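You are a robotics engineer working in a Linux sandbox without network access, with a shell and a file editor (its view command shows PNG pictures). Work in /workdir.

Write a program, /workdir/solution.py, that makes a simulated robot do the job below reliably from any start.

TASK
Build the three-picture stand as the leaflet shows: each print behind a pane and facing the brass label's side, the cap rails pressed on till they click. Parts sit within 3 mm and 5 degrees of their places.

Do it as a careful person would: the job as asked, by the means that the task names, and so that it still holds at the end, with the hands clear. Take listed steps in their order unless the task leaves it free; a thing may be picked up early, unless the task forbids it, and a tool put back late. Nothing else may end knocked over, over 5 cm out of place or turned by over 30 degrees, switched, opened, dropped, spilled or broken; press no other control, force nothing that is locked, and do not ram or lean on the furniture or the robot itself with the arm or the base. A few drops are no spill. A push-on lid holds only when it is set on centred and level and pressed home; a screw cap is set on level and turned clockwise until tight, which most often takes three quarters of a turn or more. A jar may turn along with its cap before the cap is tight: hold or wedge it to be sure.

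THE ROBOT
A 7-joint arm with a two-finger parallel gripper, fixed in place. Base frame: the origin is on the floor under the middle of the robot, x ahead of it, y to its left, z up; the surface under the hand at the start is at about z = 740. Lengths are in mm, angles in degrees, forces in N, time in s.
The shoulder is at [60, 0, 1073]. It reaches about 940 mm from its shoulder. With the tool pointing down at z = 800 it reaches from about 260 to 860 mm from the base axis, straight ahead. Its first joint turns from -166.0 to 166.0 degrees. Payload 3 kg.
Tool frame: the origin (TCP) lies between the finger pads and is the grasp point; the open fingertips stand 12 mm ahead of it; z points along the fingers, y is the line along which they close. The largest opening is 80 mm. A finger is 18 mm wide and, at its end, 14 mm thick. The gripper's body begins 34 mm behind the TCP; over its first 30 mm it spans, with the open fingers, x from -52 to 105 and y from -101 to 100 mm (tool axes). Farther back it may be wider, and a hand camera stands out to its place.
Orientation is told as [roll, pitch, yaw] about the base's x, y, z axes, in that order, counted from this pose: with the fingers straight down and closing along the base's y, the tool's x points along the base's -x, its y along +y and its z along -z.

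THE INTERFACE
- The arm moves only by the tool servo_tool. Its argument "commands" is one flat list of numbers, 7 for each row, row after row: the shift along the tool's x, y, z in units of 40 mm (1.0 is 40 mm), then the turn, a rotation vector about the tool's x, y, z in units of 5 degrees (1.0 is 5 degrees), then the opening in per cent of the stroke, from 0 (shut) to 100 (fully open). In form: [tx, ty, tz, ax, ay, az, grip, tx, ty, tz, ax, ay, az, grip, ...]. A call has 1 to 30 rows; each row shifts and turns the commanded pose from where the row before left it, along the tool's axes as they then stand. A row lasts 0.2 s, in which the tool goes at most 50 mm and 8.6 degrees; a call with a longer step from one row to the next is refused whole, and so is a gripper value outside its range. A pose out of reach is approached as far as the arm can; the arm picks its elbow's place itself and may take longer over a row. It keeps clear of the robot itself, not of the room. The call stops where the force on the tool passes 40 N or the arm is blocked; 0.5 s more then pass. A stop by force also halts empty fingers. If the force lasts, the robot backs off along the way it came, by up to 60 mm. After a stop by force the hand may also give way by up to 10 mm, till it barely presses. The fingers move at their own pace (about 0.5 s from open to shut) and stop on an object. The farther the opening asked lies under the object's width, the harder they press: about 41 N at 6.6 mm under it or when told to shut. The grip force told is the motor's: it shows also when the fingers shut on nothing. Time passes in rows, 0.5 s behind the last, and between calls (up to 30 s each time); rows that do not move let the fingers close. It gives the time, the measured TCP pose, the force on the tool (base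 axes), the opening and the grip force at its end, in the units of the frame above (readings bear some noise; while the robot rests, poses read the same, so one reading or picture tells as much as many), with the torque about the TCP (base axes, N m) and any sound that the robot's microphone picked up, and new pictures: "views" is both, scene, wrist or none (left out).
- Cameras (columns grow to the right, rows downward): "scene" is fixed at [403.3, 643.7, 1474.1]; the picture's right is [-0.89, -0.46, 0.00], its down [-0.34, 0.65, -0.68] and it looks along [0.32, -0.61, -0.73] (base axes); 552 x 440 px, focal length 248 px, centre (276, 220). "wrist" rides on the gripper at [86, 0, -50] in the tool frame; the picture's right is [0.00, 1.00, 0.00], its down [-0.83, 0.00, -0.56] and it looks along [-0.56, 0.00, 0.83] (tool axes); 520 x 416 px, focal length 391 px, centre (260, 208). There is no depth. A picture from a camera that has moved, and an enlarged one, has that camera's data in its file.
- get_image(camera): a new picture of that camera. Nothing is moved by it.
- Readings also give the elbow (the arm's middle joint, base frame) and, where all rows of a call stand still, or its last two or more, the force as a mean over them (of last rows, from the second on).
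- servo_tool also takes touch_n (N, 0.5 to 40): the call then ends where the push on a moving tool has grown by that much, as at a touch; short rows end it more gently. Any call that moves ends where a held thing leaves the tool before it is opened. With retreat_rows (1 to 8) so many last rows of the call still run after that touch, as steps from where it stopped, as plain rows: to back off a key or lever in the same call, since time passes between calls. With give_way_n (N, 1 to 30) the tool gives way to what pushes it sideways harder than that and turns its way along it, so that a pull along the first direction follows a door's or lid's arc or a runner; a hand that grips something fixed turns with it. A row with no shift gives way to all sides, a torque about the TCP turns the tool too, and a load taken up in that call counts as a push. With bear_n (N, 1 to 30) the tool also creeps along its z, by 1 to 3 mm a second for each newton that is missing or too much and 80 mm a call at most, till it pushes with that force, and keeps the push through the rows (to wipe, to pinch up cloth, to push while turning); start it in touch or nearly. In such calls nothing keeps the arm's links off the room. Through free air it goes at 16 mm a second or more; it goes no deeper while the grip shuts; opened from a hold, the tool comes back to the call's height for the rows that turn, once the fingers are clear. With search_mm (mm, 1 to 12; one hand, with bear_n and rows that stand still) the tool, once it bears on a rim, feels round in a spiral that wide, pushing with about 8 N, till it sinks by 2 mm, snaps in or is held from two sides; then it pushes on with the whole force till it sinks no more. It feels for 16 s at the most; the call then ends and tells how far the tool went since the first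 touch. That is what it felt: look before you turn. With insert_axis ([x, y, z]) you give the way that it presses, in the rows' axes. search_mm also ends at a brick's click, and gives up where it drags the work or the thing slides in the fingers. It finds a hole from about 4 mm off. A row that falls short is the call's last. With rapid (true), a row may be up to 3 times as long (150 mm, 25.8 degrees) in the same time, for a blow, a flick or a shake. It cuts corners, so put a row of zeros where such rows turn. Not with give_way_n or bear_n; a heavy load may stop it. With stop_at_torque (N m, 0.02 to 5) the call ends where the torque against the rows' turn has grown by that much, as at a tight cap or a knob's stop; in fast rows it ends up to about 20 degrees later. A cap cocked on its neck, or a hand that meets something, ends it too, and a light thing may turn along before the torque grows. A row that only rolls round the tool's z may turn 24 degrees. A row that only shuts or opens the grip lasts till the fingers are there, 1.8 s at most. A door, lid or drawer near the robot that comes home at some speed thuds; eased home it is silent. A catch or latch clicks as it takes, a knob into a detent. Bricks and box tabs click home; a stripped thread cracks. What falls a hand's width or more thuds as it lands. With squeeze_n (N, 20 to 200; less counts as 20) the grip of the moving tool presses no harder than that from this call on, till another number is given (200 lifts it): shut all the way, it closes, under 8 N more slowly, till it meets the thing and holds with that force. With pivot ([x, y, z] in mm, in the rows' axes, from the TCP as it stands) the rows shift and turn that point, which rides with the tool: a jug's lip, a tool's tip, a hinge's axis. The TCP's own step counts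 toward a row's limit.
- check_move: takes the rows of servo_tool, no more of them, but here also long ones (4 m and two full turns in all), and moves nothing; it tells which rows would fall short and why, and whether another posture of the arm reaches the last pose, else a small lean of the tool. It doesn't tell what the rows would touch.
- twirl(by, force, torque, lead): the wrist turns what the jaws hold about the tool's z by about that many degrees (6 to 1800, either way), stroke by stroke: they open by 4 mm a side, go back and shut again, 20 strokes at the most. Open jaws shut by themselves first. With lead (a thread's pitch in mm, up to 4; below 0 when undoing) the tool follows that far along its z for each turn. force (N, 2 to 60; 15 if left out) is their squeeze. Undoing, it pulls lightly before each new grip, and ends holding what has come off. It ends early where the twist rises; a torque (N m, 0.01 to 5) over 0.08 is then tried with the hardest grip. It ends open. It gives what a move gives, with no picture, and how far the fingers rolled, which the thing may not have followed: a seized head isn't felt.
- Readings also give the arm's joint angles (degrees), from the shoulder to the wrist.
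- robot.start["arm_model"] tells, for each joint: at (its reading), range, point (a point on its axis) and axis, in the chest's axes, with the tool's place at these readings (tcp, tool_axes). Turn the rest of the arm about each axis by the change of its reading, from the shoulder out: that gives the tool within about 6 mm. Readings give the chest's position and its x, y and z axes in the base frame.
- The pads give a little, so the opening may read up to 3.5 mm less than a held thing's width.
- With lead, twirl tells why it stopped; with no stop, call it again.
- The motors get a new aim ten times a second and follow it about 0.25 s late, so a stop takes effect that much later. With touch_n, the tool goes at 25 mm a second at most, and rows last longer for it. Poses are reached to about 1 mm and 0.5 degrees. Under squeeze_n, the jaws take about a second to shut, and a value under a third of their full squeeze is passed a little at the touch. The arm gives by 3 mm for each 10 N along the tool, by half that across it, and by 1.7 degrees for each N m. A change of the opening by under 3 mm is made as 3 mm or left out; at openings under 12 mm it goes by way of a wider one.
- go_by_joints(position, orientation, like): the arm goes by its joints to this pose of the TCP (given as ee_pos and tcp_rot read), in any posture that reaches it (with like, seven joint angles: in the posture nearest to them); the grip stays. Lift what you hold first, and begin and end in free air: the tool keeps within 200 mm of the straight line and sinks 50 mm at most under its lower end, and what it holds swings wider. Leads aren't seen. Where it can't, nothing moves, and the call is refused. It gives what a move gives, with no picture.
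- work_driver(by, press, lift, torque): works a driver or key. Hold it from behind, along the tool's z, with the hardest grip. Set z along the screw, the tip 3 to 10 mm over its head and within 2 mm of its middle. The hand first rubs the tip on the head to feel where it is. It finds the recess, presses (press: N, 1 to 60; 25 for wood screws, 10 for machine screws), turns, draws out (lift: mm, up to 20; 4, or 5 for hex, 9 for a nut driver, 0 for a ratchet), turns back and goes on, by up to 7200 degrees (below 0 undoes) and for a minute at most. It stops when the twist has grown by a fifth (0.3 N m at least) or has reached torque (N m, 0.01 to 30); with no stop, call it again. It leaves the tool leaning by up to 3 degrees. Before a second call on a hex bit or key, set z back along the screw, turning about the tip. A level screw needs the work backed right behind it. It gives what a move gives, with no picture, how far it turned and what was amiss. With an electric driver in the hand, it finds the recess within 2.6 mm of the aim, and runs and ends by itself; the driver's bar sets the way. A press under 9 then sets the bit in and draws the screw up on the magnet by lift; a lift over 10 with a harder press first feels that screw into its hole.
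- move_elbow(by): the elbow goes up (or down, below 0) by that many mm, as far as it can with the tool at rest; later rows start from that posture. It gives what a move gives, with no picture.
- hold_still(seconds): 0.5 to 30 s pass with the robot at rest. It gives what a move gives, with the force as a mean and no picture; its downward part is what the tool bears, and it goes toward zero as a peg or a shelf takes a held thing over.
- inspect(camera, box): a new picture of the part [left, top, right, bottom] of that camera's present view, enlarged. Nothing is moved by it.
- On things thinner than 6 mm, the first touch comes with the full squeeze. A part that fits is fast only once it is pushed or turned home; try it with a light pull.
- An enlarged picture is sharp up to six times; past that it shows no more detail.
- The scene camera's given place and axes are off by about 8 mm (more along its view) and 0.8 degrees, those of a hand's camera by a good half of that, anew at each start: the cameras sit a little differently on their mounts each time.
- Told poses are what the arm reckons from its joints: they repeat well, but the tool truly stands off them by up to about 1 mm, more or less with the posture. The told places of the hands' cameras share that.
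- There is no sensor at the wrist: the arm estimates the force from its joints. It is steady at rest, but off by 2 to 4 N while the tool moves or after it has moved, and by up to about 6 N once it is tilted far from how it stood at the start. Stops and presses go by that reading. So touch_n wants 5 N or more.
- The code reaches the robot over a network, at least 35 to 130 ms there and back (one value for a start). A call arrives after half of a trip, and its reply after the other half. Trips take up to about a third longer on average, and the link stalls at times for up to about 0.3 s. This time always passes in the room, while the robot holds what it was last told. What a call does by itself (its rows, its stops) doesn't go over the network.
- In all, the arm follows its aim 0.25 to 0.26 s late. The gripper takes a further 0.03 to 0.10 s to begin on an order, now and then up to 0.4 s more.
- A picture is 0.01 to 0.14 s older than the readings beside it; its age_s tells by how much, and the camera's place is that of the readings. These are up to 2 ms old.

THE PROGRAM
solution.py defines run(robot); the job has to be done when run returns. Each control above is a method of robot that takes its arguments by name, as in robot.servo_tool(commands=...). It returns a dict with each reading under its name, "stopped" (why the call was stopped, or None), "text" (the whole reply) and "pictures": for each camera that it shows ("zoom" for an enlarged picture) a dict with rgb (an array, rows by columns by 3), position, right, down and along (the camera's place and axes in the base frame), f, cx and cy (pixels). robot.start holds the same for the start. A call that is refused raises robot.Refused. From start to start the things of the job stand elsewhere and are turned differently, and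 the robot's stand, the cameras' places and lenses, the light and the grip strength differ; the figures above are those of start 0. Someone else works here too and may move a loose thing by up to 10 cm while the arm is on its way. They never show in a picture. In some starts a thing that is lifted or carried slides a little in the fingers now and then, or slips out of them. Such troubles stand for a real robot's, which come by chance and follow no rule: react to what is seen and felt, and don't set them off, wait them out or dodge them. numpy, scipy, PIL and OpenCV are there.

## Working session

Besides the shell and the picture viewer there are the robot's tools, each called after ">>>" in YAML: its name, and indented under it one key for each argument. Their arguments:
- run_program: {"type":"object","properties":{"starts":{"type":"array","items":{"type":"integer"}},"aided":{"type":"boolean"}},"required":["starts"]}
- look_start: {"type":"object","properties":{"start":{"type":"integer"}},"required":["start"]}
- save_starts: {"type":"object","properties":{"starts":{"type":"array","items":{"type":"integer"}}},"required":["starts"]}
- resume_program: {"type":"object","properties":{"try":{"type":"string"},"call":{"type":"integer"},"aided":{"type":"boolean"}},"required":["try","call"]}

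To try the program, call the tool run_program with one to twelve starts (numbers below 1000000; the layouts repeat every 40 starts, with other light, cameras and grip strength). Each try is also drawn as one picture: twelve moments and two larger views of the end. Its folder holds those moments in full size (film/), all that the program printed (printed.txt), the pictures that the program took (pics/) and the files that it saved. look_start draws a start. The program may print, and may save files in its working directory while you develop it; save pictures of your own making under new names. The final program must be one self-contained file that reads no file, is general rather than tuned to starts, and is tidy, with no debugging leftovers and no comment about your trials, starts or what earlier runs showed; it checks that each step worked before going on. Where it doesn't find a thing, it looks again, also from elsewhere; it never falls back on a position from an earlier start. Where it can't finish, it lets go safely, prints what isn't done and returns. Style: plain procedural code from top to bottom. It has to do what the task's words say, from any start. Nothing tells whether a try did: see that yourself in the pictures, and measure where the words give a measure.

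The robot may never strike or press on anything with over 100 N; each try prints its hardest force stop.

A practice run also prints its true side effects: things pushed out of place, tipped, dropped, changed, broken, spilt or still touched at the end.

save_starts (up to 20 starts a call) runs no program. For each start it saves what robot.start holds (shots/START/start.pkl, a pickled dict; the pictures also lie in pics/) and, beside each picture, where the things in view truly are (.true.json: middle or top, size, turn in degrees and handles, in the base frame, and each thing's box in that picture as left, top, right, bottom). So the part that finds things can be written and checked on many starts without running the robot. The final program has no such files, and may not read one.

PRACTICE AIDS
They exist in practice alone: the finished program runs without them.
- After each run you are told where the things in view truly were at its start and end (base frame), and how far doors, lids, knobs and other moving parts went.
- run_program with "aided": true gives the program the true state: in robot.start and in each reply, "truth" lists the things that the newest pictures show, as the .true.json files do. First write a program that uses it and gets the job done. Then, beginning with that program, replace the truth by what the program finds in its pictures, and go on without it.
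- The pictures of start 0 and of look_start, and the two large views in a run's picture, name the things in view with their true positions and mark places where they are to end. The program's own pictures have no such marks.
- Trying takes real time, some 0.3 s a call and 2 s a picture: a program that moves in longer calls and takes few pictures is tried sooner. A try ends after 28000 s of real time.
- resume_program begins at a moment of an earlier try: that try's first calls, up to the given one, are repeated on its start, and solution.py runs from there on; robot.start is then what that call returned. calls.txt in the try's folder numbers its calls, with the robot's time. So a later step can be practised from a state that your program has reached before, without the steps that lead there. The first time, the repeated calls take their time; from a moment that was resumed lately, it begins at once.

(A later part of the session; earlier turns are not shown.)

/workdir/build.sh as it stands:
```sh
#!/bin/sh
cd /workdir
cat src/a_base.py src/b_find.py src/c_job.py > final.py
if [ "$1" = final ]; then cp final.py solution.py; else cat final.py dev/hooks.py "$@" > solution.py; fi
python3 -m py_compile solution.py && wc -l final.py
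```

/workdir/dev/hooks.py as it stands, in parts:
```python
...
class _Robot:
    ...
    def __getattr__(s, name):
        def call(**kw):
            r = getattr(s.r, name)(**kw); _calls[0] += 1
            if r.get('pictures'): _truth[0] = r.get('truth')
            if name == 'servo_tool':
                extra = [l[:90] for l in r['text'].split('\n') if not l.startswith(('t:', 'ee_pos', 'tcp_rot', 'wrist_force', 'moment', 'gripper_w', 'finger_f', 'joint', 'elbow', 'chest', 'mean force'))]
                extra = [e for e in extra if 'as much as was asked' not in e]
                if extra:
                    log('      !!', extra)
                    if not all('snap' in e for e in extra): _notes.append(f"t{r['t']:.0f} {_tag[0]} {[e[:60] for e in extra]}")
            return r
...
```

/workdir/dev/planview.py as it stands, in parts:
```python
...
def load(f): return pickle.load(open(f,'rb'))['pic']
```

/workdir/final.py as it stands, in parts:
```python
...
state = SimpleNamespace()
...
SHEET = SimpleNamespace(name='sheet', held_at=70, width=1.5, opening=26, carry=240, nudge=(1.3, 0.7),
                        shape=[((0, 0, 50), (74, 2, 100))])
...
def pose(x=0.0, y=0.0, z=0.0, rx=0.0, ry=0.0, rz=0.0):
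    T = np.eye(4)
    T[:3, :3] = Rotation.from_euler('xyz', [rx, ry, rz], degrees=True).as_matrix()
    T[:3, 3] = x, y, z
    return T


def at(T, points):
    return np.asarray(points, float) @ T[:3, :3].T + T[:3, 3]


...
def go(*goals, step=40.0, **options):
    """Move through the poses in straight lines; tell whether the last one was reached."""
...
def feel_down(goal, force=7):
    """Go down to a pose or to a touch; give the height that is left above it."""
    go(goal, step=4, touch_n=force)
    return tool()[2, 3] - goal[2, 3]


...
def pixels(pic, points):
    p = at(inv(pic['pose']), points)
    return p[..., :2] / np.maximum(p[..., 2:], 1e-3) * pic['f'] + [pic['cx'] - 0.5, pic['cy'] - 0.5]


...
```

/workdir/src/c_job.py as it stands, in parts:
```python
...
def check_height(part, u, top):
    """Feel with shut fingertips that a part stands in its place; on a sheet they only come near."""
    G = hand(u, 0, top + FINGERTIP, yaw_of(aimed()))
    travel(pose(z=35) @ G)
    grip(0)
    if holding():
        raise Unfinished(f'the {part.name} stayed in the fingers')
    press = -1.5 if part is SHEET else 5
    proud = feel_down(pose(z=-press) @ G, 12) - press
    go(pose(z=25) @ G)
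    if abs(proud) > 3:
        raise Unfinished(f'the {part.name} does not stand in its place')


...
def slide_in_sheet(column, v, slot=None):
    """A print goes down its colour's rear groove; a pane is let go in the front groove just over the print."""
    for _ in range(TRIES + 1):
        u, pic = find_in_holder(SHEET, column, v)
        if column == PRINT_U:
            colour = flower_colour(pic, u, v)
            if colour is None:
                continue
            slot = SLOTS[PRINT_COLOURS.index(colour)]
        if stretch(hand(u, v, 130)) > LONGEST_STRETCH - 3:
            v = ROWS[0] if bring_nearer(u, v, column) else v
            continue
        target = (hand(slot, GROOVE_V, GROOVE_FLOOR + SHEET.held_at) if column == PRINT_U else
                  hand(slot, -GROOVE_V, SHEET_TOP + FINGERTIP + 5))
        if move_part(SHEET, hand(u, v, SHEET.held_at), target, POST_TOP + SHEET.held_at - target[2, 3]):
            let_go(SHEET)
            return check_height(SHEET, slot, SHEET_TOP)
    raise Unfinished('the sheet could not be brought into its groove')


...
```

```bash
cd /workdir; for s in 0 18 23 20; do echo == $s; tail -n 5 runs/031_start$s/log.txt | cut -c1-200; done; grep -h "feel_down" runs/031_start{6,7,11,41}/log.txt | cut -c1-170 | awk '{print $6,$(NF-14),$0}' | cut -c1-180 | head -42
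```

```text
== 0
[122 #87]    flower_colour pic -265.01 -165 -> blue 
[131 #92]    take sheet [-265. -165.   70.   -0.    0.    0.] -> True tool [-265.2 -164.8   94.6   -0.     0.     0.1] F [-1.5  1.  -1.7] w 1.4
[144 #97]    lower [  0.    2.2 103.   -0.    0.    0. ] 123.00 -> -0.47 tool [ -0.3   2.8 102.5  -0.    0.    0.1] F [1.3 2.4 3.3] w 1.4
[144 #97]    seat sheet [  0.    2.2 103.   -0.    0.    0. ] 93.00 -> True 
[150 #102]    feel_down [  0.    0.  146.5  -0.    0.   -0. ] 12 -> 1.53 tool [  0.6   0.6 148.    0.1   0.    0.1] F [1.5 0.2 2.3] w 0.0
== 18
[184 #122]    flower_colour pic -265.15 55 -> yellow 
[194 #128]    take sheet [-265.1   55.    70.    -0.     0.     0. ] -> True tool [-264.8   55.1   95.2   -0.     0.1   -0. ] F [1.3 1.7 0. ] w 1.5
[208 #133]    lower [102.    2.2 103.   -0.    0.    0. ] 123.00 -> 0.04 tool [102.1   2.8 103.   -0.    0.1  -0. ] F [0.8 0.6 3.2] w 1.5
[208 #133]    seat sheet [102.    2.2 103.   -0.    0.    0. ] 93.00 -> True 
[215 #138]    feel_down [102.    0.  146.5  -0.    0.   -0. ] 12 -> 1.54 tool [102.8  -0.2 148.   -0.    0.1  -0. ] F [0.4 2.3 0.4] w 0.0
== 23
[158 #111]    flower_colour pic -266.00 -55 -> red 
[170 #120]    take sheet [-266.  -55.   70.   -0.    0.    0.] -> True tool [-266.6  -55.1   95.2   -0.1   -0.2   -0.1] F [-0.1 -0.9 -3.1] w 1.5
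[182 #124]    lower [-102.     2.2  103.    -0.     0.     0. ] 123.00 -> 0.25 tool [-102.8    2.2  103.2    0.1   -0.2   -0.1] F [ 0.1 -0.6  2. ] w 1.5
[182 #124]    seat sheet [-102.     2.2  103.    -0.     0.     0. ] 93.00 -> True 
[188 #129]    feel_down [-102.     0.   146.5   -0.     0.    -0. ] 12 -> 1.75 tool [-102.2   -0.2  148.2    0.1   -0.2   -0.1] F [ 0.2 -1.1 -1.3] w 0.0
== 20
[120 #86]    flower_colour pic -264.86 -165 -> blue 
[128 #90]    take sheet [-264.9 -165.    70.    -0.     0.     0. ] -> True tool [-264.8 -165.    94.9    0.1    0.2   -0. ] F [-0.6 -1.3 -0.9] w 1.4
[140 #94]    lower [  0.    2.2 103.   -0.    0.    0. ] 123.00 -> 0.63 tool [ -0.4   2.9 103.6   0.2   0.    0.1] F [-0.1  0.6  4. ] w 1.4
[140 #94]    seat sheet [  0.    2.2 103.   -0.    0.    0. ] 93.00 -> True 
[147 #99]    feel_down [  0.    0.  146.5  -0.    0.    0. ] 12 -> 1.63 tool [ -0.3  -0.1 148.1   0.2   0.    0.1] F [ 0.3 -0.7  0.6] w 0.0
141. -> [62 #44]    feel_down [141.5   0.  141.   -0.    0.  -90. ] 12 -> 4.75 tool [142.2   1.1 145.7  -0.    0.3 -89.9] F [1.8 0.2 9.1] w 0.0
0. [ [90 #62]    feel_down [ 39.5   0.  141.   -0.    0.  -90. ] 12 -> 4.65 tool [ 40.    1.1 145.6   0.    0.2 -90. ] F [0.1 0.4 9. ] w 0.0
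141. 5.25 [125 #84]    feel_down [-62.5   0.  141.   -0.    0.  -90. ] 12 -> 5.25 tool [-62.4   0.4 146.2   0.    0.5 -90. ] F [0.4 0.2 2.7] w 0.0
0. tool [160 #103]    feel_down [  0.    0.  146.5  -0.    0.    0. ] 12 -> 0.15 tool [ -0.2   0.5 146.6   0.1   0.2   0.2] F [ 3.4 -1.1  0.6] w 0.0
146.5 -0.15 [193 #120]    feel_down [-102.     0.   146.5   -0.     0.     0. ] 12 -> -0.15 tool [-102.1   -0.   146.3   -0.1    0.2    0.2] F [ 1.3  0.6 -0.6] w 0.0
146.5 0.05 [229 #139]    feel_down [102.    0.  146.5  -0.    0.    0. ] 12 -> 0.05 tool [101.4   0.7 146.5  -0.    0.2   0.2] F [ 0.5 -0.9 -0.3] w 0.0
146.5 -1.45 [263 #159]    feel_down [-102.     0.   146.5   -0.     0.     0. ] 12 -> -1.45 tool [-102.2   -0.4  145.    -0.     0.1    0.1] F [ 2.6  1.1 -0.7] w 0.0
0. tool [297 #178]    feel_down [  0.    0.  146.5  -0.    0.    0. ] 12 -> -0.95 tool [  0.5  -0.2 145.5  -0.1  -0.3   0.1] F [ 0.7 -0.3 -0.4] w 0.0
146.5 -> [331 #198]    feel_down [102.    0.  146.5  -0.    0.    0. ] 12 -> -1.05 tool [102.9   0.  145.4  -0.   -0.2   0.1] F [-0.7 -0.1  1.6] w 0.0
148. -> [364 #221]    feel_down [-102.    0.  148.   -0.    0.    0.] 12 -> 5.35 tool [-101.8    0.3  153.3   -0.    -0.3    0.1] F [-0.4  0.4  1.6] w 0.0
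0. 5.35 [400 #245]    feel_down [  0.   0. 148.  -0.   0.   0.] 12 -> 5.35 tool [ -0.2   0.1 153.3  -0.   -0.2   0.3] F [1.3 0.4 0.9] w 0.0
148. -> [432 #266]    feel_down [102.   0. 148.  -0.   0.   0.] 12 -> 5.25 tool [102.5   1.  153.2  -0.   -0.2   0.3] F [0.3 0.2 1.6] w 0.0
146. -> [466 #286]    feel_down [-170.    0.  146.   -0.    0.    0.] 12 -> 5.25 tool [-170.7    0.5  151.2    0.1   -0.3    0.1] F [0.9 0.8 1.7] w 0.0
146. -> [496 #303]    feel_down [170.   0. 146.  -0.   0.   0.] 12 -> 4.85 tool [169.8  -0.  150.8   0.3  -0.1   0.1] F [-0.3 -0.3 -0.3] w 0.0
141. -> [59 #44]    feel_down [141.5   0.  141.   -0.    0.  -90. ] 12 -> 4.04 tool [142.2   1.1 145.   -0.    0.2 -89.9] F [-0.1 -1.6  8.2] w 0.0
0. tool [86 #61]    feel_down [ 39.5   0.  141.   -0.    0.  -90. ] 12 -> 4.24 tool [ 39.5   0.7 145.2  -0.    0.  -89.9] F [ 0.4 -1.6  6.8] w 0.0
141. 4.34 [114 #78]    feel_down [-62.5   0.  141.   -0.    0.  -90. ] 12 -> 4.34 tool [-61.9   0.7 145.3  -0.1   0.1 -90.1] F [ 0.4 -1.6  6.5] w 0.0
0. tool [150 #100]    feel_down [  0.    0.  146.5  -0.    0.    0. ] 12 -> 1.14 tool [ -0.5   0.2 147.6  -0.    0.2  -0.1] F [-2.1 -2.4  2. ] w 0.0
146.5 0.04 [189 #123]    feel_down [-102.     0.   146.5   -0.     0.     0. ] 12 -> 0.04 tool [-102.3   -0.6  146.5   -0.     0.1   -0. ] F [0.  0.3 2.3] w 0.0
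146.5 tool [248 #157]    feel_down [102.    0.  146.5  -0.    0.    0. ] 12 -> -0.16 tool [101.4  -0.1 146.3   0.1   0.2  -0. ] F [ 0.4 -1.2  2.1] w 0.0
146.5 -0.56 [281 #177]    feel_down [-102.     0.   146.5   -0.     0.     0. ] 12 -> -0.56 tool [-102.    -0.   145.9    0.1    0.    -0. ] F [-1.3  0.   1.7] w 0.0
0. -1.66 [314 #196]    feel_down [  0.    0.  146.5  -0.    0.    0. ] 12 -> -1.66 tool [ -0.7  -0.2 144.8   0.2   0.2   0.1] F [-2.1  0.2  0.5] w 0.0
146.5 tool [372 #230]    feel_down [102.    0.  146.5  -0.    0.    0. ] 12 -> -1.26 tool [101.7   0.2 145.2   0.2   0.1  -0. ] F [-1.  -1.4  1. ] w 0.0
148. -> [403 #250]    feel_down [-102.    0.  148.   -0.    0.    0.] 12 -> 4.34 tool [-102.4    0.2  152.3    0.2    0.    -0.1] F [-0.6 -0.1  8.7] w 0.0
0. tool [436 #271]    feel_down [  0.   0. 148.  -0.   0.   0.] 12 -> 4.64 tool [ -0.1   1.1 152.6   0.5   0.1  -0.1] F [ 0.5 -1.5 11.4] w 0.0
148. -> [469 #295]    feel_down [102.   0. 148.  -0.   0.   0.] 12 -> 4.44 tool [101.7   0.2 152.4   0.2   0.    0.1] F [-1.4 -1.7 12.2] w 0.0
146. 4.54 [500 #313]    feel_down [-170.    0.  146.   -0.    0.    0.] 12 -> 4.54 tool [-169.6    1.   150.5    0.2    0.3   -0. ] F [-1.1 -1.5  7.5] w 0.0
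146. -> [530 #331]    feel_down [170.   0. 146.  -0.   0.   0.] 12 -> 4.54 tool [170.3   0.9 150.5   0.4   0.1  -0.1] F [-1.3 -1.1  9.4] w 0.0
141. 4.85 [63 #48]    feel_down [141.5   0.  141.   -0.    0.  -90. ] 12 -> 4.85 tool [141.7   1.4 145.9   0.1   0.3 -89.9] F [ 0.4 -1.1 10.1] w 0.0
0. 4.95 [90 #64]    feel_down [ 39.5   0.  141.   -0.    0.  -90. ] 12 -> 4.95 tool [ 38.9   0.4 146.   -0.1  -0.2 -89.7] F [-0.2 -1.2  1.6] w 0.0
141. 4.65 [120 #84]    feel_down [-62.5   0.  141.   -0.    0.  -90. ] 12 -> 4.65 tool [-62.3   1.4 145.7   0.1   0.3 -89.9] F [ 0.6 -1.3 10.5] w 0.0
0. 1.45 [153 #101]    feel_down [  0.    0.  146.5  -0.    0.    0. ] 12 -> 1.45 tool [ -0.3   0.7 148.   -0.    0.    0.3] F [-0.1 -0.2  1.6] w 0.0
146.5 1.25 [187 #120]    feel_down [-102.     0.   146.5   -0.     0.     0. ] 12 -> 1.25 tool [-102.1   -0.2  147.8    0.1    0.     0.1] F [ 0.7 -0.   0.9] w 0.0
146.5 tool [221 #138]    feel_down [102.    0.  146.5  -0.    0.    0. ] 12 -> -0.05 tool [101.8   0.5 146.5  -0.    0.    0.1] F [ 0.9 -0.8  2. ] w 0.0
146.5 -> [252 #155]    feel_down [-102.     0.   146.5   -0.     0.     0. ] 12 -> -0.85 tool [-102.2    0.5  145.7    0.1   -0.1    0.3] F [-0.5 -0.1  1.8] w 0.0
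0. tool [284 #172]    feel_down [  0.    0.  146.5  -0.    0.    0. ] 12 -> -1.55 tool [  0.2   1.  145.    0.1   0.1   0.1] F [ 0.1 -1.1  2.5] w 0.0
146.5 -1.55 [346 #211]    feel_down [102.    0.  146.5  -0.    0.    0. ] 12 -> -1.55 tool [102.2   0.5 145.    0.1   0.1   0.1] F [ 0.1 -1.1  1.7] w 0.0
148. tool [386 #235]    feel_down [-102.    0.  148.   -0.    0.    0.] 12 -> 5.45 tool [-101.9    1.3  153.5    0.2    0.2   -0. ] F [ 0.6 -1.1  2.1] w 0.0
0. tool [418 #256]    feel_down [  0.   0. 148.  -0.   0.  -0.] 12 -> 5.15 tool [  0.4   1.  153.2  -0.1   0.2  -0. ] F [-0.  -0.6  2.3] w 0.0
148. -> [451 #277]    feel_down [102.   0. 148.  -0.   0.   0.] 12 -> 5.05 tool [102.5   0.5 153.1   0.2   0.    0.1] F [-0.3 -0.6  2.7] w 0.0
146. 5.25 [481 #294]    feel_down [-170.    0.  146.   -0.    0.    0.] 12 -> 5.25 tool [-170.1    1.3  151.3    0.4    0.4   -0. ] F [-0.1 -1.4 11.9] w 0.0
146. -> [513 #314]    feel_down [170.   0. 146.  -0.   0.   0.] 12 -> 5.05 tool [169.8   1.1 151.1   0.5   0.4  -0.1] F [-0.2 -1.3 10.8] w 0.0
```

```bash
cd /workdir; python3 - <<'E'
c=open('src/c_job.py').read()
c=c.replace("""    press = -1.5 if part is SHEET else 5
    proud = feel_down(pose(z=-press) @ G, 12) - press
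    go(pose(z=25) @ G)
    if abs(proud) > 3:
""","""    press = -2 if part is SHEET else 5.5
    left = feel_down(pose(z=-press) @ G, 12)
    go(pose(z=25) @ G)
    if abs(left - max(press, 0)) > 3:
""")
open('src/c_job.py','w').write(c)
h=open('dev/hooks.py').read()
h=h.replace("'mean force'))]","'mean force', 'stops so far'))]")
open('dev/hooks.py','w').write(h)
E
./build.sh; grep -n -B3 -A6 "out of reach" runs/031_start6/log.txt | cut -c1-220; grep -n -B4 -A3 "passed its limit" runs/031_start11/log.txt | cut -c1-250; grep -h press_cap runs/031*/log.txt | cut -c1-150
```

```text
737 final.py
52-[230 #140]    check_height sheet 102 133 -> None 
53-[230 #140]    slide_in_sheet -265 55 -> None 
54-[230 #140] >> slide_in_sheet -375 -165 -102
55:[230 #141]       !! ['out of reach, approached as far as the arm can: row 15 (row 15: the arm would meet the rob']
56-[235 #143]    match_edges [-375. -165.    0.    0.    0.    0.] -> ([-374.9 -162.3    0.     0.     0.    -0.4], 0.60) d016 truth acrylic pane [-375.2 -164.6   49.7    0.1    2. ]
57-[247 #150]    take sheet [-374.9 -165.    70.    -0.     0.     0. ] -> True tool [-375.  -165.3   94.6   -0.     0.1    0.1] F [ 1.6 -0.3 -1.8] w 1.6
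58-[256 #154]    lower [-102.    -2.2  150.    -0.     0.     0. ] 76.00 -> -4.35 tool [-101.8   -2.1  145.6   -0.     0.1    0.1] F [0.3 1.6 0.5] w 1.6
59-[256 #154]    seat sheet [-102.    -2.2  150.    -0.     0.     0. ] 46.00 -> True 
60-[263 #159]    feel_down [-102.     0.   146.5   -0.     0.     0. ] 12 -> -1.45 tool [-102.2   -0.4  145.    -0.     0.1    0.1] F [ 2.6  1.1 -0.7] w 0.0
61-[264 #160]    check_height sheet -102 133 -> None 
96-[395 #242]    match_edges [  -0.1 -145.1    0.     0.     0.    -2.1] -> ([   0.  -144.9    0.     0.     0.    -3.1], 0.57) d023 truth cap rail [   0.1 -145.6    6.8   -3.     0. ]
97-[401 #247]    take cap rail [   0.  -144.9   14.    -0.     0.    -3.2] -> True tool [  -0.  -145.1   38.3    0.2    0.1   -2.9] F [-0.4 -1.  -0.7] w 17.3
98-[408 #250]    lower [  0.   0. 140.  -0.   0.   0.] 38 -> 0.35 tool [  0.7   0.4 140.4   0.2   0.1  -0. ] F [ 0.1 -0.9  1.9] w 17.3
99-[408 #250]    seat cap rail [  0.   0. 140.  -0.   0.   0.] 8 -> True 
100:[408 #251]       !! ['heard: snap', 'stops so far: 1, the hardest at 40 N', 'stopped in row 10: the force on the tool passed its limit at 40 N (the readings are from a']
101-[410 #252]       !! ['stops so far: 1, the hardest at 40 N']
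102-[412 #253]       !! ['stops so far: 1, the hardest at 40 N']
103-[413 #253]    press_cap 0 -> None tool [  0.7   0.5 179.5  -0.    0.2  -0. ] F [ 1.2 -0.4 -1. ] w 42.2
[381 #232]    press_cap -102 -> None tool [-101.9   -0.2  165.1    0.2    0.2   -0. ] F [0.4 0.4 0.4] w 41.6
[413 #253]    press_cap 0 -> None tool [  0.7   0.5 179.5  -0.    0.2  -0. ] F [ 1.2 -0.4 -1. ] w 42.2
[446 #274]    press_cap 102 -> None tool [102.3  -0.4 179.    0.2   0.    0.2] F [ 0.9 -1.1 -0.8] w 42.2
[384 #240]    press_cap -102 -> None tool [-101.6   -0.5  162.5    0.3    0.2    0.1] F [-0.4  0.3 -1. ] w 42.3
[418 #260]    press_cap 0 -> None tool [  0.4  -0.3 165.7   0.3   0.1   0. ] F [-0.4 -1.3 -2.5] w 42.3
[452 #285]    press_cap 102 -> None tool [102.   -0.7 165.7   0.3   0.   -0.1] F [-1.6  0.6 -0.6] w 42.3
[359 #218]    press_cap -102 -> None tool [-102.    -0.3  179.6   -0.    -0.3   -0. ] F [-0.8  0.9 -0.5] w 42.1
[395 #242]    press_cap 0 -> None tool [ -0.5  -1.  179.7  -0.   -0.2   0.3] F [ 1.2 -0.4 -1.8] w 42.1
[427 #263]    press_cap 102 -> None tool [102.1   0.2 179.7  -0.   -0.3   0.3] F [ 1.9  0.3 -1. ] w 42.1
[398 #247]    press_cap -102 -> None tool [-102.2    0.   183.1    0.1    0.    -0.1] F [-2.1 -1.6 -0.1] w 42.4
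[431 #268]    press_cap 0 -> None tool [  0.1  -0.  184.9   0.3   0.1  -0.1] F [0.1 1.4 1. ] w 42.0
[465 #292]    press_cap 102 -> None tool [101.3  -1.  179.2   0.1   0.1   0.1] F [-0.5  0.5  0.6] w 42.0
```

```bash
cd /workdir; sed -i 's/SHEET_TOP + FINGERTIP + 5))/SHEET_TOP + FINGERTIP + 6))/' src/c_job.py; ls shots | wc -l; python3 - <<'E'
import json,glob
f=sorted(glob.glob('/workdir/shots/*/pics/*scene*.true.json'))
print(len(f)); d=json.load(open(f[0])); 
T=d['things'] if isinstance(d,dict) else d
print(d.keys() if isinstance(d,dict) else '', set(t['name'] for t in T)); print(T[0])
E
```

```text
40
40
dict_keys(['time_s', 'things']) {'brass pillar', 'blue flower print', 'grooved gilt frame', 'acrylic pane', 'red flower print', 'cap rail', 'mantel job board', 'walnut plinth', 'yellow flower print'}
{'name': 'grooved gilt frame', 'centre': [737.0, -180.0, 808.0], 'size': [92.0, 18.0, 118.0], 'yaw': -90.0, 'tilt': 0, 'foot_top_z': [749.0, 867.0], 'box': [289, 158, 303, 191]}
```

```bash
cd /workdir; cat >> dev/hooks.py <<'E'
_find_board = find_board
def find_board():
    B = _find_board()
    if LEAFLET and _calls[0] < 3:
        pic = dict(state.robot.start['pictures']['scene']); pic['pose'] = pose(*pic['position'])
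        pic['pose'][:3, :3] = np.array([pic['right'], pic['down'], pic['along']]).T
        p = pixels(pic, at(B, [(u, v, z) for u in (-220, 220) for v in (140, 330) for z in (0, 200)]))
        lo, hi = np.clip(p.min(0), 0, [500, 400]), np.clip(p.max(0), 40, [552, 440])
        z = state.robot.inspect(camera='scene', box=[int(x) for x in (*lo, *hi)])['pictures']['zoom']
        cv2.imwrite('leaflet.png', np.asarray(z['rgb'])[..., ::-1])
    return B
LEAFLET = True
E
./build.sh
```

```text
737 final.py
```

>>> run_program:
  starts: [0,18,23,20,15,19,21,22,25,26,27,28]
  aided: true

```text
start 0: the program ran to its end; ended at 522 s after 337 calls; force stops 0; side effects: none; picture: runs/032_start0/film.png
truly, at the start (base frame, mm): grooved gilt frame middle [737.0, -180.0, 808.0], turned -90.0 degrees; red flower print middle [628.0, 350.0, 799.0], turned -90.0 degrees; acrylic pane middle [738.0, 460.0, 799.0], turned -90.0 degrees; grooved gilt frame middle [627.0, -180.0, 808.0], turned -90.0 degrees; blue flower print middle [518.0, 350.0, 799.0], turned -90.0 degrees; acrylic pane middle [628.0, 460.0, 799.0], turned -90.0 degrees; grooved gilt frame middle [517.0, -180.0, 808.0], turned -90.0 degrees; yellow flower print middle [738.0, 350.0, 799.0], turned -90.0 degrees; acrylic pane middle [518.0, 460.0, 799.0], turned -90.0 degrees; brass pillar middle [707.0, -290.0, 810.0], turned -90.0 degrees; brass pillar middle [607.0, -290.0, 810.0], turned -90.0 degrees; cap rail middle [528.0, 216.0, 756.0], turned 107.0 degrees; cap rail middle [539.0, 64.0, 756.0], turned 57.0 degrees; cap rail middle [532.0, -58.0, 756.0], turned -38.0 degrees; mantel job board middle [627.0, 85.0, 754.0], turned -90.0 degrees; walnut plinth middle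 [682.0, 85.0, 764.0], turned -90.0 degrees
truly, at the end (base frame, mm): grooved gilt frame middle [682.0, 187.0, 824.0], turned -90.0 degrees; red flower print middle [684.0, 187.0, 832.0], turned -90.0 degrees; acrylic pane middle [680.0, -17.0, 832.0], turned -90.0 degrees; grooved gilt frame middle [682.0, 85.0, 824.0], turned -90.0 degrees; blue flower print middle [684.0, 85.0, 832.0], turned -90.0 degrees; acrylic pane middle [680.0, 85.0, 832.0], turned -90.0 degrees; grooved gilt frame middle [682.0, -17.0, 824.0], turned -90.0 degrees; yellow flower print middle [685.0, -17.0, 832.0], turned -90.0 degrees; acrylic pane middle [680.0, 188.0, 832.0], turned -90.0 degrees; brass pillar middle [682.0, -85.0, 826.0], turned -90.0 degrees; brass pillar middle [682.0, 255.0, 826.0], turned -90.0 degrees; cap rail middle [682.0, 187.0, 883.0], turned 90.0 degrees; cap rail middle [682.0, 85.0, 883.0], turned 90.0 degrees; cap rail middle [682.0, -17.0, 883.0], turned 90.0 degrees; mantel job board middle [627.0, 85.0, 754.0], turned -90.0 degrees; walnut plinth middle [682.0, 85.0, 764.0], turned -90.0 degrees
The stand is built.

start 18: the program ran to its end; ended at 460 s after 286 calls; force stops 0; side effects: none; picture: runs/032_start18/film.png
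truly, at the start (base frame, mm): grooved gilt frame middle [330.0, 687.0, 808.0], turned 0.0 degrees; red flower print middle [-200.0, 578.0, 799.0], turned 0.0 degrees; acrylic pane middle [-310.0, 688.0, 799.0], turned 0.0 degrees; grooved gilt frame middle [330.0, 577.0, 808.0], turned 0.0 degrees; blue flower print middle [-200.0, 468.0, 799.0], turned 0.0 degrees; acrylic pane middle [-310.0, 578.0, 799.0], turned 0.0 degrees; grooved gilt frame middle [330.0, 467.0, 808.0], turned 0.0 degrees; yellow flower print middle [-200.0, 688.0, 799.0], turned 0.0 degrees; acrylic pane middle [-310.0, 468.0, 799.0], turned 0.0 degrees; brass pillar middle [440.0, 657.0, 810.0], turned 0.0 degrees; brass pillar middle [440.0, 557.0, 810.0], turned 0.0 degrees; cap rail middle [-60.0, 487.0, 756.0], turned 4.0 degrees; cap rail middle [95.0, 492.0, 756.0], turned 108.0 degrees; cap rail middle [190.0, 487.0, 756.0], turned 2.0 degrees
truly, at the end (base frame, mm): grooved gilt frame middle [-37.0, 632.0, 824.0], turned 0.0 degrees; red flower print middle [-37.0, 634.0, 832.0], turned 0.0 degrees; acrylic pane middle [166.0, 630.0, 832.0], turned 0.0 degrees; grooved gilt frame middle [65.0, 632.0, 824.0], turned 0.0 degrees; blue flower print middle [66.0, 634.0, 832.0], turned 0.0 degrees; acrylic pane middle [65.0, 630.0, 832.0], turned 0.0 degrees; grooved gilt frame middle [167.0, 632.0, 824.0], turned 0.0 degrees; yellow flower print middle [166.0, 634.0, 832.0], turned 0.0 degrees; acrylic pane middle [-38.0, 630.0, 832.0], turned 0.0 degrees; brass pillar middle [235.0, 632.0, 826.0], turned 0.0 degrees; brass pillar middle [-105.0, 632.0, 826.0], turned 0.0 degrees; cap rail middle [-37.0, 632.0, 883.0], turned 0.0 degrees; cap rail middle [65.0, 632.0, 883.0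], turned 180.0 degrees; cap rail middle [167.0, 632.0, 883.0], turned 0.0 degrees; mantel job board middle [65.0, 577.0, 754.0], turned 0.0 degrees; walnut plinth middle [65.0, 632.0, 764.0], turned 0.0 degrees
The stand is built.
t51 frame lower 3.27

start 23: the program ran to its end; ended at 542 s after 339 calls; force stops 0; side effects: none; picture: runs/032_start23/film.png
truly, at the start (base frame, mm): grooved gilt frame middle [719.0, 394.0, 808.0], turned -45.0 degrees; red flower print middle [268.0, 692.0, 799.0], turned -45.0 degrees; acrylic pane middle [268.0, 847.0, 799.0], turned -45.0 degrees; grooved gilt frame middle [641.0, 316.0, 808.0], turned -45.0 degrees; blue flower print middle [190.0, 614.0, 799.0], turned -45.0 degrees; acrylic pane middle [190.0, 770.0, 799.0], turned -45.0 degrees; grooved gilt frame middle [564.0, 238.0, 808.0], turned -45.0 degrees; yellow flower print middle [345.0, 770.0, 799.0], turned -45.0 degrees; acrylic pane middle [112.0, 692.0, 799.0], turned -45.0 degrees; brass pillar middle [776.0, 295.0, 810.0], turned -45.0 degrees; brass pillar middle [705.0, 224.0, 810.0], turned -45.0 degrees; cap rail middle [302.0, 528.0, 756.0], turned -41.0 degrees; cap rail middle [412.0, 436.0, 756.0], turned 22.0 degrees; cap rail middle [503.0, 351.0, 756.0], turned -176.0 degrees
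truly, at the end (base frame, mm): grooved gilt frame middle [421.0, 615.0, 824.0], turned -45.0 degrees; red flower print middle [422.0, 617.0, 832.0], turned -45.0 degrees; acrylic pane middle [564.0, 469.0, 832.0], turned -45.0 degrees; grooved gilt frame middle [493.0, 542.0, 824.0], turned -45.0 degrees; blue flower print middle [495.0, 544.0, 832.0], turned -45.0 degrees; acrylic pane middle [492.0, 541.0, 832.0], turned -45.0 degrees; grooved gilt frame middle [565.0, 471.0, 824.0], turned -45.0 degrees; yellow flower print middle [567.0, 473.0, 832.0], turned -45.0 degrees; acrylic pane middle [419.0, 613.0, 832.0], turned -45.0 degrees; brass pillar middle [613.0, 422.0, 826.0], turned -45.0 degrees; brass pillar middle [373.0, 663.0, 826.0], turned -45.0 degrees; cap rail middle [421.0, 615.0, 883.0], turned -45.0 degrees; cap rail middle [493.0, 542.0, 883.0], turned 135.0 degrees; cap rail middle [565.0, 471.0, 883.0], turned -45.0 degrees; mantel job board middle [454.0, 503.0, 754.0], turned -45.0 degrees; walnut plinth middle [493.0, 542.0, 764.0], turned -45.0 degrees
The stand is built.
t106 frame lower 8.71
t111 frame lower 22.71
t114 frame lower 8.61
t179 sheet lower 11.21
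t208 sheet lower 16.51
t211 sheet lower 19.91

start 20: the program ran to its end; ended at 532 s after 330 calls; force stops 1, the hardest at 40 N; side effects: none; picture: runs/032_start20/film.png
truly, at the start (base frame, mm): grooved gilt frame middle [648.0, 394.0, 808.0], turned -45.0 degrees; red flower print middle [197.0, 692.0, 799.0], turned -45.0 degrees; acrylic pane middle [197.0, 847.0, 799.0], turned -45.0 degrees; grooved gilt frame middle [571.0, 316.0, 808.0], turned -45.0 degrees; blue flower print middle [119.0, 614.0, 799.0], turned -45.0 degrees; acrylic pane middle [119.0, 770.0, 799.0], turned -45.0 degrees; grooved gilt frame middle [493.0, 238.0, 808.0], turned -45.0 degrees; yellow flower print middle [275.0, 770.0, 799.0], turned -45.0 degrees; acrylic pane middle [41.0, 692.0, 799.0], turned -45.0 degrees; brass pillar middle [705.0, 295.0, 810.0], turned -45.0 degrees; brass pillar middle [634.0, 224.0, 810.0], turned -45.0 degrees; cap rail middle [231.0, 528.0, 756.0], turned -41.0 degrees; cap rail middle [320.0, 440.0, 756.0], turned -48.0 degrees; cap rail middle [396.0, 351.0, 756.0], turned 49.0 degrees; walnut plinth middle [422.0, 542.0, 764.0], turned -45.0 degrees; mantel job board middle [383.0, 503.0, 754.0], turned -45.0 degrees
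truly, at the end (base frame, mm): grooved gilt frame middle [350.0, 615.0, 824.0], turned -45.0 degrees; red flower print middle [352.0, 617.0, 832.0], turned -45.0 degrees; acrylic pane middle [494.0, 469.0, 832.0], turned -45.0 degrees; grooved gilt frame middle [422.0, 542.0, 824.0], turned -45.0 degrees; blue flower print middle [424.0, 544.0, 832.0], turned -45.0 degrees; acrylic pane middle [421.0, 541.0, 832.0], turned -45.0 degrees; grooved gilt frame middle [495.0, 470.0, 824.0], turned -45.0 degrees; yellow flower print middle [497.0, 472.0, 832.0], turned -45.0 degrees; acrylic pane middle [348.0, 614.0, 832.0], turned -45.0 degrees; brass pillar middle [542.0, 422.0, 826.0], turned -45.0 degrees; brass pillar middle [302.0, 663.0, 826.0], turned -45.0 degrees; cap rail middle [350.0, 615.0, 883.0], turned -45.0 degrees; cap rail middle [422.0, 542.0, 883.0], turned -45.0 degrees; cap rail middle [495.0, 470.0, 883.0], turned 135.0 degrees; mantel job board middle [383.0, 503.0, 754.0], turned -45.0 degrees; walnut plinth middle [422.0, 542.0, 764.0], turned -45.0 degrees
The stand is built.
t262 sheet lower 44.83
t266 sheet lower 45.33
t394 frame ['heard: snap', 'stopped in row 10: the force on the tool passed its limit at']

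start 15: the program ran to its end; ended at 487 s after 307 calls; force stops 0; side effects: none; picture: runs/032_start15/film.png
truly, at the start (base frame, mm): grooved gilt frame middle [648.0, 323.0, 808.0], turned -45.0 degrees; red flower print middle [197.0, 621.0, 799.0], turned -45.0 degrees; acrylic pane middle [197.0, 777.0, 799.0], turned -45.0 degrees; grooved gilt frame middle [571.0, 245.0, 808.0], turned -45.0 degrees; blue flower print middle [119.0, 543.0, 799.0], turned -45.0 degrees; acrylic pane middle [119.0, 699.0, 799.0], turned -45.0 degrees; grooved gilt frame middle [493.0, 168.0, 808.0], turned -45.0 degrees; yellow flower print middle [275.0, 699.0, 799.0], turned -45.0 degrees; acrylic pane middle [41.0, 621.0, 799.0], turned -45.0 degrees; brass pillar middle [705.0, 224.0, 810.0], turned -45.0 degrees; brass pillar middle [634.0, 153.0, 810.0], turned -45.0 degrees; cap rail middle [231.0, 457.0, 756.0], turned -41.0 degrees; cap rail middle [320.0, 369.0, 756.0], turned -48.0 degrees; cap rail middle [408.0, 281.0, 756.0], turned -43.0 degrees; walnut plinth middle [422.0, 472.0, 764.0], turned -45.0 degrees; mantel job board middle [383.0, 433.0, 754.0], turned -45.0 degrees
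truly, at the end (base frame, mm): grooved gilt frame middle [350.0, 544.0, 824.0], turned -45.0 degrees; red flower print middle [352.0, 546.0, 832.0], turned -45.0 degrees; acrylic pane middle [493.0, 398.0, 832.0], turned -45.0 degrees; grooved gilt frame middle [422.0, 472.0, 824.0], turned -45.0 degrees; blue flower print middle [424.0, 473.0, 832.0], turned -45.0 degrees; acrylic pane middle [421.0, 471.0, 832.0], turned -45.0 degrees; grooved gilt frame middle [495.0, 399.0, 824.0], turned -45.0 degrees; yellow flower print middle [496.0, 401.0, 832.0], turned -45.0 degrees; acrylic pane middle [349.0, 542.0, 832.0], turned -45.0 degrees; brass pillar middle [543.0, 352.0, 826.0], turned -45.0 degrees; brass pillar middle [302.0, 592.0, 826.0], turned -45.0 degrees; cap rail middle [350.0, 544.0, 883.0], turned -45.0 degrees; cap rail middle [422.0, 472.0, 883.0], turned -45.0 degrees; cap rail middle [495.0, 399.0, 883.0], turned -45.0 degrees; mantel job board middle [383.0, 433.0, 754.0], turned -45.0 degrees; walnut plinth middle [422.0, 472.0, 764.0], turned -45.0 degrees
The stand is built.

start 19: the program ran to its end; ended at 487 s after 307 calls; force stops 0; side effects: none; picture: runs/032_start19/film.png
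truly, at the start (base frame, mm): grooved gilt frame middle [613.0, 288.0, 808.0], turned -45.0 degrees; red flower print middle [161.0, 586.0, 799.0], turned -45.0 degrees; acrylic pane middle [161.0, 741.0, 799.0], turned -45.0 degrees; grooved gilt frame middle [535.0, 210.0, 808.0], turned -45.0 degrees; blue flower print middle [84.0, 508.0, 799.0], turned -45.0 degrees; acrylic pane middle [84.0, 664.0, 799.0], turned -45.0 degrees; grooved gilt frame middle [457.0, 132.0, 808.0], turned -45.0 degrees; yellow flower print middle [239.0, 664.0, 799.0], turned -45.0 degrees; acrylic pane middle [6.0, 586.0, 799.0], turned -45.0 degrees; brass pillar middle [670.0, 189.0, 810.0], turned -45.0 degrees; brass pillar middle [599.0, 118.0, 810.0], turned -45.0 degrees; cap rail middle [196.0, 422.0, 756.0], turned -41.0 degrees; cap rail middle [313.0, 333.0, 756.0], turned -94.0 degrees; cap rail middle [376.0, 228.0, 756.0], turned -89.0 degrees; walnut plinth middle [387.0, 436.0, 764.0], turned -45.0 degrees; mantel job board middle [348.0, 397.0, 754.0], turned -45.0 degrees
truly, at the end (base frame, mm): grooved gilt frame middle [314.0, 508.0, 824.0], turned -45.0 degrees; red flower print middle [316.0, 510.0, 832.0], turned -45.0 degrees; acrylic pane middle [457.0, 363.0, 832.0], turned -45.0 degrees; grooved gilt frame middle [387.0, 437.0, 824.0], turned -45.0 degrees; blue flower print middle [389.0, 439.0, 832.0], turned -45.0 degrees; acrylic pane middle [386.0, 435.0, 832.0], turned -45.0 degrees; grooved gilt frame middle [459.0, 364.0, 824.0], turned -45.0 degrees; yellow flower print middle [460.0, 366.0, 832.0], turned -45.0 degrees; acrylic pane middle [313.0, 507.0, 832.0], turned -45.0 degrees; brass pillar middle [507.0, 317.0, 826.0], turned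 -36.0 degrees; brass pillar middle [266.0, 557.0, 826.0], turned -45.0 degrees; cap rail middle [314.0, 508.0, 883.0], turned -45.0 degrees; cap rail middle [387.0, 437.0, 883.0], turned -45.0 degrees; cap rail middle [459.0, 364.0, 883.0], turned -45.0 degrees; mantel job board middle [348.0, 397.0, 754.0], turned -45.0 degrees; walnut plinth middle [387.0, 436.0, 764.0], turned -45.0 degrees
The stand is built.
t268 sheet ['stopped in row 4: the held thing left the tool; the commande']
t268 sheet seat False

start 21: the program ran to its end; ended at 457 s after 293 calls; force stops 0; side effects: none; picture: runs/032_start21/film.png
truly, at the start (base frame, mm): grooved gilt frame middle [648.0, 323.0, 808.0], turned -45.0 degrees; red flower print middle [197.0, 621.0, 799.0], turned -45.0 degrees; acrylic pane middle [197.0, 777.0, 799.0], turned -45.0 degrees; grooved gilt frame middle [571.0, 245.0, 808.0], turned -45.0 degrees; blue flower print middle [119.0, 543.0, 799.0], turned -45.0 degrees; acrylic pane middle [119.0, 699.0, 799.0], turned -45.0 degrees; grooved gilt frame middle [493.0, 168.0, 808.0], turned -45.0 degrees; yellow flower print middle [275.0, 699.0, 799.0], turned -45.0 degrees; acrylic pane middle [41.0, 621.0, 799.0], turned -45.0 degrees; brass pillar middle [705.0, 224.0, 810.0], turned -45.0 degrees; brass pillar middle [634.0, 153.0, 810.0], turned -45.0 degrees; cap rail middle [231.0, 457.0, 756.0], turned -41.0 degrees; cap rail middle [320.0, 369.0, 756.0], turned -48.0 degrees; cap rail middle [408.0, 281.0, 756.0], turned -43.0 degrees; walnut plinth middle [422.0, 472.0, 764.0], turned -45.0 degrees; mantel job board middle [383.0, 433.0, 754.0], turned -45.0 degrees
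truly, at the end (base frame, mm): grooved gilt frame middle [350.0, 544.0, 824.0], turned -45.0 degrees; red flower print middle [351.0, 546.0, 832.0], turned -45.0 degrees; acrylic pane middle [493.0, 398.0, 832.0], turned -45.0 degrees; grooved gilt frame middle [422.0, 472.0, 824.0], turned -45.0 degrees; blue flower print middle [423.0, 473.0, 832.0], turned -45.0 degrees; acrylic pane middle [420.0, 470.0, 832.0], turned -45.0 degrees; grooved gilt frame middle [494.0, 399.0, 824.0], turned -45.0 degrees; yellow flower print middle [496.0, 401.0, 832.0], turned -45.0 degrees; acrylic pane middle [348.0, 542.0, 832.0], turned -45.0 degrees; brass pillar middle [542.0, 352.0, 826.0], turned -45.0 degrees; brass pillar middle [302.0, 592.0, 826.0], turned -45.0 degrees; cap rail middle [350.0, 544.0, 883.0], turned -45.0 degrees; cap rail middle [422.0, 472.0, 883.0], turned -45.0 degrees; cap rail middle [494.0, 399.0, 883.0], turned -45.0 degrees; mantel job board middle [383.0, 433.0, 754.0], turned -45.0 degrees; walnut plinth middle [422.0, 472.0, 764.0], turned -45.0 degrees
The stand is built.

start 22: the program ran to its end; ended at 514 s after 314 calls; force stops 0; side effects: none; picture: runs/032_start22/film.png
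truly, at the start (base frame, mm): grooved gilt frame middle [613.0, 359.0, 808.0], turned -45.0 degrees; red flower print middle [161.0, 656.0, 799.0], turned -45.0 degrees; acrylic pane middle [161.0, 812.0, 799.0], turned -45.0 degrees; grooved gilt frame middle [535.0, 281.0, 808.0], turned -45.0 degrees; blue flower print middle [84.0, 579.0, 799.0], turned -45.0 degrees; acrylic pane middle [84.0, 734.0, 799.0], turned -45.0 degrees; grooved gilt frame middle [457.0, 203.0, 808.0], turned -45.0 degrees; yellow flower print middle [239.0, 734.0, 799.0], turned -45.0 degrees; acrylic pane middle [6.0, 656.0, 799.0], turned -45.0 degrees; brass pillar middle [670.0, 260.0, 810.0], turned -45.0 degrees; brass pillar middle [599.0, 189.0, 810.0], turned -45.0 degrees; cap rail middle [183.0, 510.0, 756.0], turned -58.0 degrees; cap rail middle [284.0, 404.0, 756.0], turned -48.0 degrees; cap rail middle [372.0, 331.0, 756.0], turned -52.0 degrees; mantel job board middle [348.0, 468.0, 754.0], turned -45.0 degrees; walnut plinth middle [387.0, 507.0, 764.0], turned -45.0 degrees
truly, at the end (base frame, mm): grooved gilt frame middle [315.0, 580.0, 824.0], turned -45.0 degrees; red flower print middle [317.0, 582.0, 832.0], turned -45.0 degrees; acrylic pane middle [458.0, 433.0, 832.0], turned -45.0 degrees; grooved gilt frame middle [387.0, 508.0, 824.0], turned -45.0 degrees; blue flower print middle [388.0, 509.0, 832.0], turned -45.0 degrees; acrylic pane middle [385.0, 506.0, 832.0], turned -45.0 degrees; grooved gilt frame middle [459.0, 435.0, 824.0], turned -45.0 degrees; yellow flower print middle [461.0, 437.0, 832.0], turned -45.0 degrees; acrylic pane middle [313.0, 578.0, 832.0], turned -45.0 degrees; brass pillar middle [507.0, 387.0, 826.0], turned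 -45.0 degrees; brass pillar middle [266.0, 627.0, 826.0], turned -45.0 degrees; cap rail middle [315.0, 580.0, 883.0], turned -45.0 degrees; cap rail middle [387.0, 508.0, 883.0], turned -45.0 degrees; cap rail middle [459.0, 435.0, 883.0], turned -45.0 degrees; mantel job board middle [348.0, 468.0, 754.0], turned -45.0 degrees; walnut plinth middle [387.0, 507.0, 764.0], turned -45.0 degrees
The stand is built.

start 25: the program ran to its end; ended at 484 s after 299 calls; force stops 0; side effects: none; picture: runs/032_start25/film.png
truly, at the start (base frame, mm): grooved gilt frame middle [613.0, 288.0, 808.0], turned -45.0 degrees; red flower print middle [161.0, 586.0, 799.0], turned -45.0 degrees; acrylic pane middle [161.0, 741.0, 799.0], turned -45.0 degrees; grooved gilt frame middle [535.0, 210.0, 808.0], turned -45.0 degrees; blue flower print middle [84.0, 508.0, 799.0], turned -45.0 degrees; acrylic pane middle [84.0, 664.0, 799.0], turned -45.0 degrees; grooved gilt frame middle [457.0, 132.0, 808.0], turned -45.0 degrees; yellow flower print middle [239.0, 664.0, 799.0], turned -45.0 degrees; acrylic pane middle [6.0, 586.0, 799.0], turned -45.0 degrees; brass pillar middle [670.0, 189.0, 810.0], turned -45.0 degrees; brass pillar middle [599.0, 118.0, 810.0], turned -45.0 degrees; cap rail middle [196.0, 422.0, 756.0], turned -41.0 degrees; cap rail middle [284.0, 334.0, 756.0], turned -48.0 degrees; cap rail middle [383.0, 252.0, 756.0], turned -16.0 degrees
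truly, at the end (base frame, mm): grooved gilt frame middle [315.0, 508.0, 824.0], turned -45.0 degrees; red flower print middle [317.0, 509.0, 832.0], turned -45.0 degrees; acrylic pane middle [457.0, 362.0, 832.0], turned -45.0 degrees; grooved gilt frame middle [387.0, 436.0, 824.0], turned -45.0 degrees; blue flower print middle [388.0, 438.0, 832.0], turned -45.0 degrees; acrylic pane middle [385.0, 434.0, 832.0], turned -45.0 degrees; grooved gilt frame middle [459.0, 365.0, 824.0], turned -45.0 degrees; yellow flower print middle [460.0, 366.0, 832.0], turned -45.0 degrees; acrylic pane middle [313.0, 506.0, 832.0], turned -45.0 degrees; brass pillar middle [507.0, 316.0, 826.0], turned -45.0 degrees; brass pillar middle [266.0, 557.0, 826.0], turned -45.0 degrees; cap rail middle [315.0, 508.0, 883.0], turned -45.0 degrees; cap rail middle [387.0, 436.0, 883.0], turned -45.0 degrees; cap rail middle [459.0, 365.0, 883.0], turned -45.0 degrees; mantel job board middle [348.0, 397.0, 754.0], turned -45.0 degrees; walnut plinth middle [387.0, 436.0, 764.0], turned -45.0 degrees
The stand is built.

start 26: the program ran to its end; ended at 488 s after 308 calls; force stops 0; side effects: none; picture: runs/032_start26/film.png
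truly, at the start (base frame, mm): grooved gilt frame middle [613.0, 358.0, 808.0], turned -45.0 degrees; red flower print middle [161.0, 656.0, 799.0], turned -45.0 degrees; acrylic pane middle [161.0, 812.0, 799.0], turned -45.0 degrees; grooved gilt frame middle [535.0, 281.0, 808.0], turned -45.0 degrees; blue flower print middle [84.0, 579.0, 799.0], turned -45.0 degrees; acrylic pane middle [84.0, 734.0, 799.0], turned -45.0 degrees; grooved gilt frame middle [458.0, 203.0, 808.0], turned -45.0 degrees; yellow flower print middle [239.0, 734.0, 799.0], turned -45.0 degrees; acrylic pane middle [6.0, 656.0, 799.0], turned -45.0 degrees; brass pillar middle [670.0, 260.0, 810.0], turned -45.0 degrees; brass pillar middle [599.0, 189.0, 810.0], turned -45.0 degrees; cap rail middle [196.0, 493.0, 756.0], turned -41.0 degrees; cap rail middle [284.0, 404.0, 756.0], turned -48.0 degrees; cap rail middle [373.0, 316.0, 756.0], turned -43.0 degrees
truly, at the end (base frame, mm): grooved gilt frame middle [314.0, 579.0, 824.0], turned -45.0 degrees; red flower print middle [317.0, 581.0, 832.0], turned -45.0 degrees; acrylic pane middle [458.0, 433.0, 832.0], turned -45.0 degrees; grooved gilt frame middle [387.0, 507.0, 824.0], turned -45.0 degrees; blue flower print middle [388.0, 509.0, 832.0], turned -45.0 degrees; acrylic pane middle [385.0, 506.0, 832.0], turned -45.0 degrees; grooved gilt frame middle [459.0, 435.0, 824.0], turned -45.0 degrees; yellow flower print middle [461.0, 437.0, 832.0], turned -45.0 degrees; acrylic pane middle [313.0, 578.0, 832.0], turned -45.0 degrees; brass pillar middle [507.0, 387.0, 826.0], turned -45.0 degrees; brass pillar middle [267.0, 627.0, 826.0], turned -45.0 degrees; cap rail middle [314.0, 579.0, 883.0], turned -45.0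 degrees; cap rail middle [387.0, 507.0, 883.0], turned -45.0 degrees; cap rail middle [459.0, 435.0, 883.0], turned -45.0 degrees; mantel job board middle [348.0, 468.0, 754.0], turned -45.0 degrees; walnut plinth middle [387.0, 507.0, 764.0], turned -45.0 degrees
The stand is built.

start 27: the program ran to its end; ended at 517 s after 331 calls; force stops 0; side effects: none; picture: runs/032_start27/film.png
truly, at the start (base frame, mm): grooved gilt frame middle [648.0, 394.0, 808.0], turned -45.0 degrees; red flower print middle [197.0, 692.0, 799.0], turned -45.0 degrees; acrylic pane middle [197.0, 847.0, 799.0], turned -45.0 degrees; grooved gilt frame middle [571.0, 316.0, 808.0], turned -45.0 degrees; blue flower print middle [119.0, 614.0, 799.0], turned -45.0 degrees; acrylic pane middle [119.0, 770.0, 799.0], turned -45.0 degrees; grooved gilt frame middle [493.0, 238.0, 808.0], turned -45.0 degrees; yellow flower print middle [275.0, 770.0, 799.0], turned -45.0 degrees; acrylic pane middle [41.0, 692.0, 799.0], turned -45.0 degrees; brass pillar middle [705.0, 295.0, 810.0], turned -45.0 degrees; brass pillar middle [634.0, 224.0, 810.0], turned -45.0 degrees; cap rail middle [237.0, 515.0, 756.0], turned 77.0 degrees; cap rail middle [320.0, 440.0, 756.0], turned -48.0 degrees; cap rail middle [408.0, 351.0, 756.0], turned -43.0 degrees
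truly, at the end (base frame, mm): grooved gilt frame middle [350.0, 615.0, 824.0], turned -45.0 degrees; red flower print middle [352.0, 617.0, 832.0], turned -45.0 degrees; acrylic pane middle [493.0, 469.0, 832.0], turned -45.0 degrees; grooved gilt frame middle [422.0, 543.0, 824.0], turned -45.0 degrees; blue flower print middle [424.0, 545.0, 832.0], turned -45.0 degrees; acrylic pane middle [421.0, 541.0, 832.0], turned -45.0 degrees; grooved gilt frame middle [494.0, 470.0, 824.0], turned -45.0 degrees; yellow flower print middle [496.0, 472.0, 832.0], turned -45.0 degrees; acrylic pane middle [349.0, 614.0, 832.0], turned -45.0 degrees; brass pillar middle [543.0, 422.0, 826.0], turned -45.0 degrees; brass pillar middle [302.0, 663.0, 826.0], turned -45.0 degrees; cap rail middle [350.0, 615.0, 883.0], turned 135.0 degrees; cap rail middle [422.0, 543.0, 883.0], turned -45.0 degrees; cap rail middle [494.0, 470.0, 883.0], turned -45.0 degrees; mantel job board middle [383.0, 504.0, 754.0], turned -45.0 degrees; walnut plinth middle [422.0, 543.0, 764.0], turned -45.0 degrees
The stand is built.

start 28: the program ran to its end; ended at 522 s after 332 calls; force stops 0; side effects: none; picture: runs/032_start28/film.png
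truly, at the start (base frame, mm): grooved gilt frame middle [684.0, 359.0, 808.0], turned -45.0 degrees; red flower print middle [232.0, 656.0, 799.0], turned -45.0 degrees; acrylic pane middle [232.0, 812.0, 799.0], turned -45.0 degrees; grooved gilt frame middle [606.0, 281.0, 808.0], turned -45.0 degrees; blue flower print middle [154.0, 579.0, 799.0], turned -45.0 degrees; acrylic pane middle [154.0, 734.0, 799.0], turned -45.0 degrees; grooved gilt frame middle [528.0, 203.0, 808.0], turned -45.0 degrees; yellow flower print middle [310.0, 734.0, 799.0], turned -45.0 degrees; acrylic pane middle [77.0, 656.0, 799.0], turned -45.0 degrees; brass pillar middle [740.0, 260.0, 810.0], turned -45.0 degrees; brass pillar middle [670.0, 189.0, 810.0], turned -45.0 degrees; cap rail middle [267.0, 493.0, 756.0], turned -41.0 degrees; cap rail middle [344.0, 414.0, 756.0], turned 29.0 degrees; cap rail middle [443.0, 316.0, 756.0], turned -43.0 degrees; mantel job board middle [419.0, 468.0, 754.0], turned -45.0 degrees
truly, at the end (base frame, mm): grooved gilt frame middle [385.0, 580.0, 824.0], turned -45.0 degrees; red flower print middle [388.0, 581.0, 832.0], turned -45.0 degrees; acrylic pane middle [528.0, 433.0, 832.0], turned -45.0 degrees; grooved gilt frame middle [458.0, 507.0, 824.0], turned -45.0 degrees; blue flower print middle [459.0, 508.0, 832.0], turned -45.0 degrees; acrylic pane middle [456.0, 505.0, 832.0], turned -45.0 degrees; grooved gilt frame middle [530.0, 435.0, 824.0], turned -45.0 degrees; yellow flower print middle [532.0, 436.0, 832.0], turned -45.0 degrees; acrylic pane middle [384.0, 578.0, 832.0], turned -45.0 degrees; brass pillar middle [578.0, 387.0, 826.0], turned -45.0 degrees; brass pillar middle [337.0, 628.0, 826.0], turned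 -45.0 degrees; cap rail middle [385.0, 580.0, 883.0], turned -45.0 degrees; cap rail middle [458.0, 507.0, 883.0], turned 135.0 degrees; cap rail middle [530.0, 435.0, 883.0], turned -45.0 degrees; mantel job board middle [419.0, 468.0, 754.0], turned -45.0 degrees; walnut plinth middle [458.0, 507.0, 764.0], turned -45.0 degrees
The stand is built.
t328 sheet lower 45.00
t332 sheet lower 45.30
t335 sheet lower 45.10
t338 sheet lower 44.90
t340 sheet lower 45.10
```

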